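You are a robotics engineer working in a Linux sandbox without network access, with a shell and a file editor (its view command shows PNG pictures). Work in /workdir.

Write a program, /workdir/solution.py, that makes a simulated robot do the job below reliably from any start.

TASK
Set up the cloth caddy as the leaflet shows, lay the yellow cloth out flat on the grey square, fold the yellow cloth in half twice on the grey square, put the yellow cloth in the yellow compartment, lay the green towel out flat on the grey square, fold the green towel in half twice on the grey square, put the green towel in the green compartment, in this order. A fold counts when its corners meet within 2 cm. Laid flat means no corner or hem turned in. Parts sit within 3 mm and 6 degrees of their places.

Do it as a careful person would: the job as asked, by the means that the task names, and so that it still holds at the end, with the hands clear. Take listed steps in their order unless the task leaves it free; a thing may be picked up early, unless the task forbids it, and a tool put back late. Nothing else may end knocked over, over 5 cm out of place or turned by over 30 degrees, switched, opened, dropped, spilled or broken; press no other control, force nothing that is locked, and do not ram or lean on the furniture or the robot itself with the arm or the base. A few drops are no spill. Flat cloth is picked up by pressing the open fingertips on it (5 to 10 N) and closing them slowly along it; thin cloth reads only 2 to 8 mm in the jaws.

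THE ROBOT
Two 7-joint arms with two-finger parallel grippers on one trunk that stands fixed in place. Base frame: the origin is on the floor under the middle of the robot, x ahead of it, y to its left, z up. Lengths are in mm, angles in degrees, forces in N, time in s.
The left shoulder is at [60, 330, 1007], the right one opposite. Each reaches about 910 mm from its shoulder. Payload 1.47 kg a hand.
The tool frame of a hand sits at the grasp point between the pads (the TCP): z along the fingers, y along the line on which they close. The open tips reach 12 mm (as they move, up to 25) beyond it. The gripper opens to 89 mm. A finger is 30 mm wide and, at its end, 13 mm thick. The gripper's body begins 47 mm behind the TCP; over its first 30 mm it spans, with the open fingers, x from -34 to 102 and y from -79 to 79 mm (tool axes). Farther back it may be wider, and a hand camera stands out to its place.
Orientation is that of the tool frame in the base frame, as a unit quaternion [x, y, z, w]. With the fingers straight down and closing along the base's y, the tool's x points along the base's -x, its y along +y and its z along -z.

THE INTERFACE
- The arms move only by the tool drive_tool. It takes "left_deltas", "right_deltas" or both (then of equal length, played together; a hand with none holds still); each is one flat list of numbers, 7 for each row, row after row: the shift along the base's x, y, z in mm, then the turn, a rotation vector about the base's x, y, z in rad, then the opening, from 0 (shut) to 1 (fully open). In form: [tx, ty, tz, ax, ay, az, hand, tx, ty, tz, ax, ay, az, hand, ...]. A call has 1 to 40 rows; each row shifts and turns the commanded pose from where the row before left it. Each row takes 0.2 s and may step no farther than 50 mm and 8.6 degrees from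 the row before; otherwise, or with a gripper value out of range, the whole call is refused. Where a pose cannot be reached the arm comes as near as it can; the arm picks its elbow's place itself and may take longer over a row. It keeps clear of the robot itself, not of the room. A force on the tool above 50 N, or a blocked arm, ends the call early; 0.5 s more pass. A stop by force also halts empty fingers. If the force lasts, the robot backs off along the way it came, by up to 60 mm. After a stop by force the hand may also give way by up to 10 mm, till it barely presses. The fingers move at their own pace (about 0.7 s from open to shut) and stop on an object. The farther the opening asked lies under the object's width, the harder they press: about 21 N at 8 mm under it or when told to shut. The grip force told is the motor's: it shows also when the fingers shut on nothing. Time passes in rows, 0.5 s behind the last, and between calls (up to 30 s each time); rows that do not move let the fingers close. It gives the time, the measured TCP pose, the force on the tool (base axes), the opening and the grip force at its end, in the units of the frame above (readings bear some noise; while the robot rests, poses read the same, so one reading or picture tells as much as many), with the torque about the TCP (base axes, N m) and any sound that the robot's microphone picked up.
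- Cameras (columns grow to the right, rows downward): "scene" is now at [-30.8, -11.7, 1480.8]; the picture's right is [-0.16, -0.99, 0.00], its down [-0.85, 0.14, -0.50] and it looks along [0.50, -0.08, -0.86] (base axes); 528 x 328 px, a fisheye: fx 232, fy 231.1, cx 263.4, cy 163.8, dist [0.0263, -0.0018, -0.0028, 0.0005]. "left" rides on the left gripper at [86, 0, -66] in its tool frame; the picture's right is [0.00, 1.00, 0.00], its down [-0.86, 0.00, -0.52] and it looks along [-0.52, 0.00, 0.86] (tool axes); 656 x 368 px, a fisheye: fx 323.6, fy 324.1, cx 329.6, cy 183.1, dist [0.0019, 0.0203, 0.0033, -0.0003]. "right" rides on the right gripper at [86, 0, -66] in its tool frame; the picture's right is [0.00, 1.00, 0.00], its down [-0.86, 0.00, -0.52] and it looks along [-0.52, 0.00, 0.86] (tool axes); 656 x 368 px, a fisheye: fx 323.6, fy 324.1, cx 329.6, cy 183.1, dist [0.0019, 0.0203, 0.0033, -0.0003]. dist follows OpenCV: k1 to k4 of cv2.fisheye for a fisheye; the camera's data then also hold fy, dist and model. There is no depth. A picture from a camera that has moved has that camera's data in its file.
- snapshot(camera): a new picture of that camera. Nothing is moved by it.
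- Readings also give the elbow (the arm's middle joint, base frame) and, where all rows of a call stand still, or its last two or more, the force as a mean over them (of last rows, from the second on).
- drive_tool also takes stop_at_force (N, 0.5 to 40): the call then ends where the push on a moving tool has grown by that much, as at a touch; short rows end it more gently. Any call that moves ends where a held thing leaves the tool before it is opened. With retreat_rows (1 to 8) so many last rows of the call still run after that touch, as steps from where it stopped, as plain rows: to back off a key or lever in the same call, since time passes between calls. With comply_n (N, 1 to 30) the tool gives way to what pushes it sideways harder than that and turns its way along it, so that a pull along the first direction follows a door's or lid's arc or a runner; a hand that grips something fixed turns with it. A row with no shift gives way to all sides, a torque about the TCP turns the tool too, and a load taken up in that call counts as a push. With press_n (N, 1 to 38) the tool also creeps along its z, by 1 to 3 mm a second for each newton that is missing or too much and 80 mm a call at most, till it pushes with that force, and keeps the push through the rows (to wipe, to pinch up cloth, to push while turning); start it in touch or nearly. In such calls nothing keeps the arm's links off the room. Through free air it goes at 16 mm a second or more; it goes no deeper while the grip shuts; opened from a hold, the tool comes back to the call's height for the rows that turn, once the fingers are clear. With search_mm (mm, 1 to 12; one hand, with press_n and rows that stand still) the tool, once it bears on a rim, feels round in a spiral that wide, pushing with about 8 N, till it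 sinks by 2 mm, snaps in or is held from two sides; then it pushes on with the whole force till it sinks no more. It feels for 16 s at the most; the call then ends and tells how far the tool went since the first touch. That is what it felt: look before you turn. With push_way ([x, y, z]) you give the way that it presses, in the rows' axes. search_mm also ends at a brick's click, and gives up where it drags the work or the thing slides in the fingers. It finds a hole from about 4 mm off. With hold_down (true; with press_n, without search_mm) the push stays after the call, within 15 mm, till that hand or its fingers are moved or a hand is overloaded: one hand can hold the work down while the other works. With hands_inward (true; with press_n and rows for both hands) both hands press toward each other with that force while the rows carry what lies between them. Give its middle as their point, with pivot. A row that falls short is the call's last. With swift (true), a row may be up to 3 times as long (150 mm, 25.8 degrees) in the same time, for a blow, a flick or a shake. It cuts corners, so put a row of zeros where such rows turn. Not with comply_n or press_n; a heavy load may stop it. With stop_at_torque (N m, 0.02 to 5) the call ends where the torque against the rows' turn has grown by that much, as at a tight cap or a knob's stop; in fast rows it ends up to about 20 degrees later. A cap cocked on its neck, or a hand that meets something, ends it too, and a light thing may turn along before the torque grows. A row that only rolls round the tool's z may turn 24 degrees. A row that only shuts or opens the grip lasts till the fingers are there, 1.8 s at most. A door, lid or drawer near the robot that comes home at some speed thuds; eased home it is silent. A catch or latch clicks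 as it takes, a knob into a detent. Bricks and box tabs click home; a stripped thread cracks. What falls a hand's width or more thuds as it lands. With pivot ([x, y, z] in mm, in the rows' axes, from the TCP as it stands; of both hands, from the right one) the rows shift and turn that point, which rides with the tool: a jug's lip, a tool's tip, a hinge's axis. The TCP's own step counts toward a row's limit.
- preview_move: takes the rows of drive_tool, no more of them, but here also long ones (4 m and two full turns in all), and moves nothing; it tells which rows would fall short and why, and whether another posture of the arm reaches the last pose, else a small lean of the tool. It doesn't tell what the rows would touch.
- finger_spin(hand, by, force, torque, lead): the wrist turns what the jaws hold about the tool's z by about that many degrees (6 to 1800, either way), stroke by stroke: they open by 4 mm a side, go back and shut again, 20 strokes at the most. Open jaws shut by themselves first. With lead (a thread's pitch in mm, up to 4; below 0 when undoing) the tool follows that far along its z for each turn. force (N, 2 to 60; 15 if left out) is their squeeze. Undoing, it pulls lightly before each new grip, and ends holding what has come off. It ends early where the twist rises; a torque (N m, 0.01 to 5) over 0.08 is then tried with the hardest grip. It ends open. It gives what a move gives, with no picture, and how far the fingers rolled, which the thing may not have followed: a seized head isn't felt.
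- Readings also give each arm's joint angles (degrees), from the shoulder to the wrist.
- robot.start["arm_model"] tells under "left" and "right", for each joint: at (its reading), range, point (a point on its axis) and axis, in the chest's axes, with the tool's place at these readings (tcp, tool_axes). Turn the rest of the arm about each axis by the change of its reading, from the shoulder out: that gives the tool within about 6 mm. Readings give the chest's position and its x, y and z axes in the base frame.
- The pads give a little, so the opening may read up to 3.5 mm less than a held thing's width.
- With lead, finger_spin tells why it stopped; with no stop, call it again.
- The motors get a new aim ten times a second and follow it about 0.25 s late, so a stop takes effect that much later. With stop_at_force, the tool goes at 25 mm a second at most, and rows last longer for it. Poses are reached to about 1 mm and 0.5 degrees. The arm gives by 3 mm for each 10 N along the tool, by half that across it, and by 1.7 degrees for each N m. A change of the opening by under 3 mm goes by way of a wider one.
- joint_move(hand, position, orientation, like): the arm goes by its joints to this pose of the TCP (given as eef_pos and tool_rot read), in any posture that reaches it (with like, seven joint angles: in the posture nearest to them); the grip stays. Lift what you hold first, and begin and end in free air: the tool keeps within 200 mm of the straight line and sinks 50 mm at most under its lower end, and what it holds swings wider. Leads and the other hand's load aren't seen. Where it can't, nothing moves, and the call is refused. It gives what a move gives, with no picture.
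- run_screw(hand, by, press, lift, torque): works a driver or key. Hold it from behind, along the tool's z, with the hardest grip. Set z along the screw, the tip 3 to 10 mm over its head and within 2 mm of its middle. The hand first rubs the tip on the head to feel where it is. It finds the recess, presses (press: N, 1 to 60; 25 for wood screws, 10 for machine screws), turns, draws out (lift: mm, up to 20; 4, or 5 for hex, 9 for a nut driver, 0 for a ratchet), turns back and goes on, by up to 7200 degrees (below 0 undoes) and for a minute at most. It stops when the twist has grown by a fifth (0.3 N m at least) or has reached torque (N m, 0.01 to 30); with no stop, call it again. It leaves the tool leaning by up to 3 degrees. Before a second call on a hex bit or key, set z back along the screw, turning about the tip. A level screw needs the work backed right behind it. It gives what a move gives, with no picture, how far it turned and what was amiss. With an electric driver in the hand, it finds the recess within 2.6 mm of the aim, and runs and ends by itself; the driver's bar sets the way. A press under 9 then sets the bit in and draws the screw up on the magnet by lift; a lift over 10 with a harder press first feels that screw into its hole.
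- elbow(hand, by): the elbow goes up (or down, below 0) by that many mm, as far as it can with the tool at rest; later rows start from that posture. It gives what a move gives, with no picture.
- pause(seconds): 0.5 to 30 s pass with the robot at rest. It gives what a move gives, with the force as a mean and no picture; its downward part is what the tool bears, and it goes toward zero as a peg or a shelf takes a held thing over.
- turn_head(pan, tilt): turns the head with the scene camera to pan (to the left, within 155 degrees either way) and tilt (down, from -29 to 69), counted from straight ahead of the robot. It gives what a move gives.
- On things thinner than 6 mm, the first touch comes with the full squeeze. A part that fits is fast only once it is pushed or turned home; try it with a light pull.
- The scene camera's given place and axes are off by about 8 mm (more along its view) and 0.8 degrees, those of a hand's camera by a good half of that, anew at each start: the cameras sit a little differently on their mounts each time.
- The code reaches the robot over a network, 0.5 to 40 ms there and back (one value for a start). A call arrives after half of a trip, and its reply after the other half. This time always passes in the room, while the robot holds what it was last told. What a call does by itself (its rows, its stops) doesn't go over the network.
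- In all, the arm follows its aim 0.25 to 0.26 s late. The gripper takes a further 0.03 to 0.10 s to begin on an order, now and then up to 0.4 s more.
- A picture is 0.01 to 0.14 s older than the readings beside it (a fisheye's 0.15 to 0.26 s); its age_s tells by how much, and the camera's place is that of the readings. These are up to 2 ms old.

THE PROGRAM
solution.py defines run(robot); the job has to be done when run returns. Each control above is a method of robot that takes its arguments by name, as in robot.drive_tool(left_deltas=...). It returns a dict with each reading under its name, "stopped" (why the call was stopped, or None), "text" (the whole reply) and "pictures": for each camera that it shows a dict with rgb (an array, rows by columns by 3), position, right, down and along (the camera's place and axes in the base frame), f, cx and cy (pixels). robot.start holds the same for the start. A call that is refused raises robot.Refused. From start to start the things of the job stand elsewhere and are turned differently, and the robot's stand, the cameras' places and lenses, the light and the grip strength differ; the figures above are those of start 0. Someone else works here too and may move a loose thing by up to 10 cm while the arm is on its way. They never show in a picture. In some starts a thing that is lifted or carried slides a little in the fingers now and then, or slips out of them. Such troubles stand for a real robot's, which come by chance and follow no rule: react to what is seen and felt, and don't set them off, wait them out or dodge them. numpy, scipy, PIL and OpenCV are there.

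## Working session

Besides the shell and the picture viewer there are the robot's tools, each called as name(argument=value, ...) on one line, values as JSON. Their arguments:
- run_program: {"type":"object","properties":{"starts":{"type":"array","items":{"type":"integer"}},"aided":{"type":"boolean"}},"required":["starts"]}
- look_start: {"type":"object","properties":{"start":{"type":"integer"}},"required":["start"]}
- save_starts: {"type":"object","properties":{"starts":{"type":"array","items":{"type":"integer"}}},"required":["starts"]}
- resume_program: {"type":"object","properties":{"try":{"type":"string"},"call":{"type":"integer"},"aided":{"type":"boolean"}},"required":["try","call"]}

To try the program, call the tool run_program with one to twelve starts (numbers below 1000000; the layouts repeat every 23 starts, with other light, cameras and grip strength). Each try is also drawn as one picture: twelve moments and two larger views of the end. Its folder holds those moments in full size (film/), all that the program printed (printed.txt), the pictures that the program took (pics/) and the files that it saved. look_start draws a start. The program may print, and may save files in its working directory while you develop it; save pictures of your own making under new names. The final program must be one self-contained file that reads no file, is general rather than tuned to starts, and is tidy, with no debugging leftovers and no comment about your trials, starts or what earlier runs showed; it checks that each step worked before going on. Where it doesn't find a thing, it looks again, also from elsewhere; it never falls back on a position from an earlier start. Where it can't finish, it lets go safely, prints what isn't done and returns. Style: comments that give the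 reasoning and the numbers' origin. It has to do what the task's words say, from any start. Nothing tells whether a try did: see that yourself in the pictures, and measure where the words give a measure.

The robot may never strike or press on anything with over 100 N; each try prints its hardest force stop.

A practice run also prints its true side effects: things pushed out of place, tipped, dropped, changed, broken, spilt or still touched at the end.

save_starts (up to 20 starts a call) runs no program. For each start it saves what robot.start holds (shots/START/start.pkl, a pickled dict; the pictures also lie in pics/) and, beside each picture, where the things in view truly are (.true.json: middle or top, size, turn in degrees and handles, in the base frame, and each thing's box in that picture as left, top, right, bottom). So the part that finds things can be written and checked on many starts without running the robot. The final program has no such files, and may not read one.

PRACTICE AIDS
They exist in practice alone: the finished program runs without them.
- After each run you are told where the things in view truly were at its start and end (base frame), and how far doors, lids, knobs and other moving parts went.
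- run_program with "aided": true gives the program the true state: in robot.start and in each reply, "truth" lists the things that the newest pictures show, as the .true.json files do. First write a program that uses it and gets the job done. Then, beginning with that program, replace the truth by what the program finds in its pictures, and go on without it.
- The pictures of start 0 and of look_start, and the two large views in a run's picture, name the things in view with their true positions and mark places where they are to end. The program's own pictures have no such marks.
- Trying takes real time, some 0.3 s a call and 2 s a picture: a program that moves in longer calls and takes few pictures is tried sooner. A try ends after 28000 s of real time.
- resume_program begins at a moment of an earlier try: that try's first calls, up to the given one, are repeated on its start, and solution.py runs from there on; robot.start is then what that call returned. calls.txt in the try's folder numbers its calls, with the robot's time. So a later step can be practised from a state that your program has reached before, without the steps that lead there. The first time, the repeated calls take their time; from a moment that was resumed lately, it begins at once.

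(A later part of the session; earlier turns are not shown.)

```bash
cd /workdir; ls; ls src dev; wc -l src/*.py; cat dev/lg.sh; cat dev/mk.sh
```

```text
__pycache__
dev
pics
runs
shots
solution.py
src
start0
dev:
args.txt
base.py
cal.py
cl.py
cl2.py
cl3.py
cl4.py
cl5.py
e1.py
e10.py
e11.py
e2.py
e3.py
e4.py
e5.py
e6.py
e7.py
e8.py
e9.py
kin.py
lg.sh
lib.py
m.png
m2.py
m3.py
m4.py
m_a.png
mk.sh
mont.py
o
scenes0.png
scenes1.png
summ.py
t.png
t1.py
t10.py
t11.py
t12.py
t2.png
t2.py
t3.py
t4.py
t5.py
t6.py
t7.py
t8.py
t9.py
tc.py
v1.py
v2.py
v3.py
v4.py
v5.py
vis.py
xs.py

src:
m_caddy.py
m_cloth.py
m_ins.py
m_servo.py
p1_motion.py
p2_vision.py
p3_caddy.py
p4_cloth.py
p5_fold.py
x_stow.py
   14 src/m_caddy.py
   19 src/m_cloth.py
   42 src/m_ins.py
   24 src/m_servo.py
  292 src/p1_motion.py
  185 src/p2_vision.py
  397 src/p3_caddy.py
  502 src/p4_cloth.py
  150 src/p5_fold.py
   55 src/x_stow.py
 1680 total
#!/bin/bash
# lg.sh run starts... : fold lines of the logs, compact
r=$1; shift
for k in "$@"; do echo "== $k"; awk '/FLAT/{p=1} p{print} /STOWED|failed/{p=0}' /workdir/runs/${r}_start$k/log.txt | grep -v -e untwist -e ^caddy | sed -E 's/look [0-9]+([a-z0-9]+) t [0-9.]+ cover [0-9.]+/\1/; s/centre \[[^]]*\]//; s/sides \[[^]]*\]//; s/ z \[[^]]*\] \[[^]]*\] f \[[^]]*\]//; s/ open \[[^]]*\]//; s/left right //; s/shot [0-9]+//; s/(SHORT [0-9]+ [a-z]+).*/\1/; s/oblong \[[^]]*\]//; s/seams [0-9]+//; s/sunk [-0-9.]+//; s/pinch [45][46] \[[^]]*\]//; s/; the commanded.*//; s/hang [0-9. ]+$//' | tr '\n' ' ' | sed 's/FLAT/\n /g; s/  */ /g' | grep -v '^ *$'; echo; done | grep -v '^$'
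#!/bin/bash
cat "$@" > /workdir/solution.py
python3 -m pyflakes /workdir/solution.py 2>/dev/null || python3 -c "import ast;ast.parse(open('/workdir/solution.py').read())"
```

```bash
cd /workdir; cat src/p1_motion.py
```

```text
"""Sets up the cloth caddy, then flattens, folds twice and stows the yellow cloth and the green towel.

Lengths are in mm, angles in degrees, forces in N. Places are in the base frame, except that heights
are counted from the table top. "Near" and "far" are along x, as the robot sees them.
"""
from dataclasses import dataclass
from itertools import permutations

import cv2
import numpy as np
from scipy import ndimage as ndi
from scipy.optimize import least_squares
from scipy.spatial.transform import Rotation as Rot
import pickle  #D
LOG = open('log.txt', 'a')  #D
def log(*a): print(*[np.round(x, 1).tolist() if isinstance(x, np.ndarray) else round(float(x), 2) if isinstance(x, (float, np.floating)) else x for x in a], file=LOG, flush=True)  #D

L, R = 'left', 'right'
BOTH = (L, R)
SIDE = {L: 1, R: -1}
OTHER = {L: R, R: L}

# From the robot's description.
SHOULDER = {L: (60, 330), R: (60, -330)}
FULL_OPENING = 89
TIP = 24.4                  # the shut fingertips reach this far beyond the TCP, pressed lightly
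CAMERA = (86, 0, -66)       # the hand camera's place in the tool frame
CAMERA_LEAN = 29            # with the tool leaning so, the camera looks about straight down
# From its joint axes: the wrist lies this far behind the TCP, and at table height it can be
# this far from the shoulder with a little to spare.
WRIST, WRIST_REACH = 290, 706
DESK_HEIGHT = 740           # a standard desk; only the first guess, the survey feels the real height


class Failed(Exception):
    """A step could not be done, even after trying again."""


# ---------------------------------------------------------------- geometry

def vec(*numbers):
    return np.array(numbers, float)


UP = vec(0, 0, 1)


def norm(v):
    return np.linalg.norm(v, axis=-1)


def unit(v):
    return v / (norm(v) + 1e-12)


def at(p, z):
    """The point above p at height z."""
    return vec(p[0], p[1], z)


def heading(angle):
    return vec(np.cos(np.radians(angle)), np.sin(np.radians(angle)))


def bearing(v):
    return float(np.degrees(np.arctan2(v[1], v[0])))


def wrap(angle, period=360):
    return (angle + period / 2) % period - period / 2


def cross(a, b):
    return a[..., 0] * b[..., 1] - a[..., 1] * b[..., 0]


def azimuth(hand, p):
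    return bearing(p[:2] - SHOULDER[hand])


def radius(hand, p):
    return float(norm(p[:2] - SHOULDER[hand]))


def attitude(yaw, lean=0.0, way=0.0):
    """A hand's attitude as three numbers that can be added and interpolated.

    The fingers point down and close across the bearing yaw, toward which the camera looks; then
    they are swung out by lean toward the bearing way. The yaw is never wrapped, since the wrist's
    stop must not be crossed: it lies where the camera looks straight away from the shoulder.
    """
    return np.r_[yaw, lean * heading(way)]


def easy_yaw(hand, p, yaw, period=360):
    """The equal of yaw that keeps the wrist nearest the middle of its range at p."""
    middle = 180 + azimuth(hand, p)
    return middle + wrap(yaw - middle, period)


def rotation(a):
    return (Rot.from_rotvec(np.radians([a[2], -a[1], 0])) * Rot.from_euler('z', a[0], degrees=True)
            * Rot.from_quat([0, 1, 0, 0]))


def attitude_of(rot, near_yaw):
    fingers = rot.apply(UP)
    a = attitude(0, np.degrees(np.arccos(np.clip(-fingers[2], -1, 1))), bearing(fingers))
    a[0] = near_yaw + wrap(-bearing((rotation(a).inv() * rot).apply([1, 0, 0])) - near_yaw)
    return a


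def tips_at(p, a):
    """The pose (TCP, attitude) that puts the end of the fingers at p."""
    return p - TIP * rotation(a).apply(UP), a


def camera_over(p, height, yaw=180, more_lean=0):
    """The pose (TCP, attitude) from which the hand camera looks down on p."""
    a = attitude(yaw, CAMERA_LEAN + more_lean, yaw + 180)
    return at(p, height) - rotation(a).apply(CAMERA), a


def swung(pose, pivot, axis, angle):
    """The pose (TCP, attitude) turned by angle about an axis through pivot."""
    turn = Rot.from_rotvec(np.radians(angle) * axis)
    return pivot + turn.apply(pose[0] - pivot), attitude_of(turn * rotation(pose[1]), pose[1][0])


def lean_to_reach(hand, p, way):
    """The least lean toward way that brings the wrist within reach for fingers at p."""
    for lean in range(0, 33, 2):
        if radius(hand, p[:2] - WRIST * np.sin(np.radians(lean)) * heading(way)) < WRIST_REACH:
            return lean
    return 90


# A waiting hand hangs in front of its shoulder, clear of the table and of the other arm.
PARK = {L: (vec(430, 400, 260), attitude(190)), R: (vec(430, -400, 260), attitude(170))}


# ---------------------------------------------------------------- motion

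class Arms:
    """Turns waypoints into rows for drive_tool and keeps each hand's aim: p, a and jaw (in mm)."""

    def __init__(self, robot):
        self.robot, self.last = robot, robot.start
        self.level = DESK_HEIGHT
        self.mount = {camera: np.zeros(6) for camera in (L, R, 'scene')}
        self.p, self.a, self.jaw = {}, {}, {}
        self.calls = self.shots = 0  #D
        for hand in BOTH:
            # The last joint tells how far the wrist is wound up.
            wound = SIDE[hand] * self.last[hand + '_joint angles'][6]
            self.a[hand] = attitude(180 + azimuth(hand, self.place(hand)) + wound)
            self.jaw[hand] = FULL_OPENING
            self.sync(hand)

    def place(self, hand):
        return np.array(self.last[hand + '_eef_pos']) - self.level * UP

    def turned(self, hand):
        return Rot.from_quat(self.last[hand + '_tool_rot'])

    def opening(self, hand):
        return self.last[hand + '_opening']

    def holds(self, hand):
        """Empty jaws read 0; the thinnest thing here, one layer of cloth, reads 2."""
        return self.jaw[hand] == 0 and self.opening(hand) > 0.8

    def sync(self, hand):
        self.p[hand] = self.place(hand)
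        self.a[hand] = attitude_of(self.turned(hand), self.a[hand][0])

    def view(self, camera):
        reply = self.robot.snapshot(camera=camera)
        self.calls += 1; self.shots += 1; self.truth = {t['name']: t for t in reply.get('truth', [])}  #D
        pickle.dump(dict(pic=reply['pictures'][camera], level=self.level, mount=self.mount[camera], truth=self.truth, last={k: v for k, v in self.last.items() if k not in ('pictures', 'truth')}), open(f'snap_{self.shots:03d}_{camera}.pkl', 'wb'))  #D
        return View(reply['pictures'][camera], self.level, self.mount[camera])

    def rows(self, rows, expect=True, **options):
        """Plays {hand: rows}. True if they ran to their end and the hands arrived."""
        for first in range(0, len(next(iter(rows.values()))), 40):
            deltas = {hand + '_deltas': np.ravel(rows[hand][first:first + 40]).astype(float).tolist() for hand in rows}
            self.last = self.robot.drive_tool(**deltas, **options)
            self.calls += 1  #D
            if 'sound' in self.last['text'].lower() or 'heard' in self.last['text'].lower(): log('   SOUND', [l for l in self.last['text'].split('\n') if 'sound' in l.lower() or 'heard' in l.lower()])  #D
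            if self.last['stopped']:
                if 'as much as was asked' not in self.last['stopped']: log('   STOP', self.calls, self.last['stopped'])  #D
                break
        arrived = not self.last['stopped']
        for hand in rows:
            off = np.degrees((self.turned(hand) * rotation(self.a[hand]).inv()).magnitude())
            short = norm(self.place(hand) - self.p[hand]) > 12 or off > 3
            if expect and short and not self.last['stopped'] and 'press_n' not in options: log('   SHORT', self.calls, hand, self.p[hand], self.a[hand], self.place(hand), off, self.last[hand + '_joint angles'])  #D
            if short or self.last['stopped'] or 'press_n' in options:
                self.sync(hand)
            arrived &= not short
        return arrived

    def path(self, waypoints, step=48, turn=8.3, wait=0, **options):
        """Goes through waypoints {hand: (p, a, jaw)}; what is None or left out stays as it is.

        step and turn are the most for one row, just under drive_tool's limits; wait adds still rows.
        """
        hands = [hand for hand in BOTH if any(hand in w for w in waypoints)]
        rows = {hand: [] for hand in hands}
        for w in waypoints:
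            goal = {}
            for hand in hands:
                given = (*w.get(hand, ()), None, None, None)
                now = (self.p[hand], self.a[hand], self.jaw[hand])
                goal[hand] = [old if new is None else new for old, new in zip(now, given)]
            n = max(1, *(int(np.ceil(norm(goal[hand][0] - self.p[hand]) / step - 1e-6)) for hand in hands))
            while True:
                turns = {}
                for hand in hands:
                    stages = [rotation(a) for a in np.linspace(self.a[hand], goal[hand][1], n + 1)]
                    turns[hand] = [(b * a.inv()).as_rotvec() for a, b in zip(stages, stages[1:])]
                most = np.degrees(norm(np.array(list(turns.values()))).max())
                if most <= turn:
                    break
                n = max(n + 1, int(n * most / turn))
            for hand in hands:
                p, a, jaw = goal[hand]
                rows[hand] += [[*(p - self.p[hand]) / n, *t, jaw / FULL_OPENING] for t in turns[hand]]
                self.p[hand], self.a[hand], self.jaw[hand] = p, a, jaw
        for hand in hands:
            rows[hand] += [[0] * 6 + [self.jaw[hand] / FULL_OPENING]] * wait
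        return self.rows(rows, **options)

    def move(self, hand, p=None, a=None, jaw=None, **options):
        return self.path([{hand: (p, a, jaw)}], **options)

    def rise(self, hands, by, **options):
        return self.path([{hand: (self.p[hand] + by * UP,) for hand in hands}], **options)

    def lift_off(self, hands, by, force):
        """Rises from a push. The outstretched arm gives by up to 0.9 mm a newton, so its aim is read anew."""
        self.path([{hand: (self.p[hand] + (by + 0.9 * force) * UP,) for hand in hands}], wait=1, expect=False)
        for hand in hands:
            self.sync(hand)

    def grip(self, hands, jaw):
        self.path([{hand: (None, None, jaw) for hand in hands}])

    def settle(self, hand, p, a, jaw=None):
        """Goes to a pose and takes out what the arm missed it by, down to its steps of about 1 mm."""
        arrived = self.move(hand, p, a, jaw, wait=2)
        for _ in range(3):
            if not arrived or norm(self.place(hand) - p) < 1:
                break
            self.sync(hand)
            arrived = self.move(hand, p, a, wait=1)
        return arrived

    def press(self, hand, force, rows=4, **options):
        still = [0] * 6 + [self.jaw[hand] / FULL_OPENING]
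        self.rows({hand: [still] * rows}, press_n=force, push_way=[0, 0, -1], **options)

    def feel(self, hand, p, a, force):
        """Presses the shut fingertips on what should be at p and returns the height found."""
        self.path([{hand: (*tips_at(p + 50 * UP, a), 0)}, {hand: tips_at(p + 20 * UP, a)}], wait=1)
        self.move(hand, *tips_at(p - 7 * UP, a), step=2.5, stop_at_force=3)
        if self.last['stopped']:
            self.press(hand, force)
        height = (self.place(hand) + TIP * self.turned(hand).apply(UP))[2]
        log('   feel', p, height, self.last[hand + '_ft_force'])  #D
        self.lift_off([hand], 30, force)
        return height

    def look(self, hand, p, height, yaw=180, more_lean=0):
        """A hand's picture of p from above; the still rows outlast the picture's lag of 0.26 s."""
        jaw = 0 if self.holds(hand) else FULL_OPENING
        self.path([{hand: (*camera_over(p, height, yaw, more_lean), jaw), OTHER[hand]: PARK[OTHER[hand]]}], wait=3)
        return self.view(hand)

    def untwist(self, hand):
        """Long turns can leave the elbow swung aside, where the arm soon runs out of reach."""
        joints = self.last[hand + '_joint angles']
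        if abs(joints[2]) > 50 or abs(joints[4]) > 75:
            plain = [azimuth(hand, self.p[hand]), 10, 0, 100, 0, 60, 0]
            try:
                self.last = self.robot.joint_move(hand=hand, position=(self.p[hand] + self.level * UP).tolist(),
                                                  orientation=rotation(self.a[hand]).as_quat().tolist(), like=plain)
            except self.robot.Refused:
                log('   untwist refused', hand, joints)  #D
                return
            self.calls += 1; log('   untwist', hand, joints, self.last[hand + '_joint angles'])  #D
            self.sync(hand)
```

```bash
cd /workdir; cat src/p2_vision.py
```

```text
# ---------------------------------------------------------------- pictures

class View:
    """A picture with its fisheye camera; mount corrects the camera's place (mm) and axes (degrees)."""

    def __init__(self, picture, level, mount):
        self.picture, self.rgb = picture, np.asarray(picture['rgb'])
        axes = Rot.from_matrix(np.array([picture['right'], picture['down'], picture['along']], float).T)
        self.eye = np.array(picture['position']) - level * UP + axes.apply(mount[:3])
        self.axes = (axes * Rot.from_rotvec(np.radians(mount[3:]))).as_matrix()
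        self.focal, self.centre = vec(picture['f'], picture['fy']), vec(picture['cx'], picture['cy'])

    def bend(self, angle):
        return angle * np.polyval([*self.picture['dist'][::-1], 1], angle * angle)

    def project(self, points):
        q = (points - self.eye) @ self.axes
        r = norm(q[..., :2]) + 1e-9
        angle = np.minimum(np.arctan2(r, q[..., 2]), 1.7)   # the lens model holds only in front
        return q[..., :2] * (self.bend(angle) / r)[..., None] * self.focal + self.centre

    def ray(self, pixels):
        d = (pixels - self.centre) / self.focal
        angle = r = norm(d) + 1e-9
        for _ in range(6):
            angle = angle - (self.bend(angle) - r)
        return np.concatenate([d * (np.sin(angle) / r)[..., None], np.cos(angle)[..., None]], -1) @ self.axes.T

    def onto(self, pixels, z):
        """Where the pixels' rays meet the height z, as x and y."""
        d = self.ray(pixels)
        return (self.eye + d * ((z - self.eye[2]) / d[..., 2])[..., None])[..., :2]

    def shows(self, pixels):
        return np.all((pixels > 4) & (pixels < np.array(self.rgb.shape[1::-1]) - 5), -1)

    def sample(self, image, xy, z):
        pixels = self.project(np.dstack([xy, np.full(xy.shape[:2], z)])).astype(np.float32)
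        return cv2.remap(image, pixels[..., 0], pixels[..., 1], cv2.INTER_LINEAR)

    def plan(self, image, grid, z):
        """The image as seen straight from above, true to scale for things at height z."""
        return self.sample(image, grid.points, z)

    def whiteness(self):
        """Brightness, less twice the colour: high for the square, the caddy and the divider."""
        rgb = self.rgb.astype(np.float32)
        return np.maximum(2 * rgb.min(-1) - rgb.max(-1), 0)

    def chroma(self, colour):
        """Mixes in proportion across an edge, so it places edges well; but it varies with the light."""
        r, g, b = np.moveaxis(self.rgb.astype(np.float32), -1, 0)
        return (r + g) / 2 - b if colour == 'yellow' else g - (r + b) / 2

    def colourness(self, colour):
        """About 1 on the colour and 0 off it, in light or shade: ratios, scaled by the cloths' own."""
        r, g, b = np.moveaxis(cv2.GaussianBlur(self.rgb, (0, 0), 0.7).astype(np.float32), -1, 0)
        if colour == 'yellow':
            return np.where((g > 0.62 * r) & (r > 0.95 * g), (np.minimum(r, 1.2 * g) - b) / (r + 12), 0) / 0.8
        return (g - np.maximum(r, 0.9 * b)) / (g + 10) / 0.42

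    def edge(self, image, starts, z, way, reach):
        """The pixels where the image falls most steeply along way, within reach of each start."""
        t = np.arange(-reach, reach + 0.1, 0.25)
        profiles = self.sample(image, starts[:, None] + t[:, None] * way, z)
        fall = -ndi.gaussian_filter1d(profiles, 3, axis=1, order=1, mode='nearest')
        k, each = np.clip(fall.argmax(1), 1, len(t) - 2), np.arange(len(starts))
        before, peak, after = fall[each, k - 1], fall[each, k], fall[each, k + 1]
        shift = t[k] + 0.125 * (before - after) / np.minimum(before - 2 * peak + after, -1e-6)
        pixels = self.project(np.c_[starts + shift[:, None] * way, np.full(len(starts), z)])
        peak *= self.shows(pixels) & (np.abs(shift) < reach - 1)
        return pixels[peak > 0.55 * max(np.percentile(peak, 90), 2 * np.median(np.abs(fall)))]


class Grid:
    """The places of a plan's pixels: up is +x, left is +y."""

    def __init__(self, centre, half, mm=1.0):
        self.centre, self.mm = centre[:2], mm
        self.half = np.round(np.broadcast_to(half, 2) / mm).astype(int)
        rows, columns = np.indices(2 * self.half + 1)
        self.points = self.xy(np.dstack([columns, rows]))

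    def xy(self, pixels):
        return self.centre - (pixels[..., ::-1] - self.half) * self.mm

    def blobs(self, mask, least, most=np.inf):
        """The mask's connected parts with an area (mm2) in that range, each as a mask."""
        labels, _ = ndi.label(mask)
        areas = np.bincount(labels.ravel()) * self.mm ** 2
        return [labels == k for k in range(1, len(areas)) if least < areas[k] < most]

    def middle(self, mask):
        return self.points[mask].mean(0)


def oblong(points):
    """The smallest rectangle round the points: its middle, length, width and bearing."""
    middle, (a, b), angle = cv2.minAreaRect(points.astype(np.float32))
    return vec(*middle), max(a, b), min(a, b), angle + 90 * (b > a)


# ---------------------------------------------------------------- the square, and the cameras' mounts

SQUARE = 175    # half the grey square's side, as measured in the pictures


def spot_square(view, near, reach):
    """The middle of the square: the place that is bright just inside all four sides, dark outside."""
    grid = Grid(near, np.add(reach, SQUARE + 30), 2.5)
    plan = np.log(view.plan(view.whiteness(), grid, 0) + 10)
    slack = view.eye[2] / 40    # an uncalibrated camera's errors grow with its distance
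    inner, outer, band = (int(mm / grid.mm) for mm in (SQUARE - slack, SQUARE + slack, 1.6 * SQUARE))
    contrasts = []
    for axis in (0, 1):
        bands = ndi.uniform_filter1d(ndi.uniform_filter1d(plan, 4, axis), band, 1 - axis)
        contrasts += [np.roll(bands, way * inner, axis) - np.roll(bands, way * outer, axis) for way in (1, -1)]
    score = np.min(contrasts, 0) + np.mean(contrasts, 0)
    score[np.any(np.abs(grid.points - near) > reach, -1)] = 0
    return grid.points.reshape(-1, 2)[score.argmax()] if score.max() > 0.6 else None


def fit_mounts(pictures, centre, level):
    """Finds the hand cameras' mounting errors, such that all pictures show one and the same square.

    The unknowns: the square's x, y, turn and half side, then six for each camera.
    """
    def view(x, hand, picture):
        return View(picture, level, x[4:10] if hand == L else x[10:])

    def misses(x):
        out = [(view(x, hand, picture).onto(pixels, 0) - x[:2]) @ heading(x[2] + side) - x[3]
               for hand, picture, side, pixels in seen]
        # A weak pull toward no error, at about three times the errors that the description gives.
        return np.r_[np.concatenate(out), x[4:] / np.tile([12, 12, 12, 1.5, 1.5, 1.5], 2)]

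    x = np.r_[centre, 0, SQUARE, np.zeros(12)]
    for reach in (22, 6, 3):
        seen = []
        for hand, picture in pictures:
            v = view(x, hand, picture)
            for side in (0, 90, 180, 270):
                out, along = heading(x[2] + side), heading(x[2] + side + 90)
                starts = x[:2] + out * x[3] + np.linspace(-160, 160, 33)[:, None] * along
                seen.append((hand, picture, side, v.edge(v.whiteness(), starts, 0, out, reach)))
        fit = least_squares(misses, x, loss='cauchy', f_scale=reach / 6, x_scale='jac')
        x = fit.x
    log('mounts', np.round(x, 2).tolist(), np.median(np.abs(fit.fun)), len(fit.fun))  #D
    return x, np.median(np.abs(fit.fun))


def scene_views(arms):
    """Pictures of the whole table with the hands out of the way, the head turned anew for each."""
    arms.path([PARK], wait=2)
    yield arms.view('scene')
    for pan in (0, -25, 25):
        arms.robot.turn_head(pan=pan, tilt=55)
        arms.robot.pause(seconds=0.5)
        yield arms.view('scene')


def survey(arms):
    """Finds the square and the table's height, and calibrates the hand cameras on the square."""
    for scene in scene_views(arms):
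        square = spot_square(scene, vec(600, 0), (250, 450))
        if square is not None:
            square = spot_square(arms.look(L, square, 440), square, 50)
        if square is None:
            continue
        arms.path([PARK])
        arms.level += arms.feel(R, at(square - (60, 60), 0), attitude(200), 4)
        log('level', arms.level)  #D
        for hand in BOTH:
            arms.sync(hand)
        # High and low, slanted and turned both ways: so each error shows differently.
        poses = ((-140, 140, 140, 0, 0), (-40, 60, 330, 65, -22), (110, 140, 230, 0, -22), (0, 0, 440, 0, 0), (-60, 90, 330, -80, -10))
        pictures = [(hand, arms.look(hand, square + (x, SIDE[hand] * y), z, 180 + SIDE[hand] * turn, lean).picture)
                    for hand in (R, L) for x, y, z, turn, lean in poses[hand == L:]]
        x, miss = fit_mounts(pictures, square, arms.level)
        if miss < 0.8:
            arms.mount.update({L: x[4:10], R: x[10:]})
            return x[:2]
    raise Failed('the grey square was not found')
```

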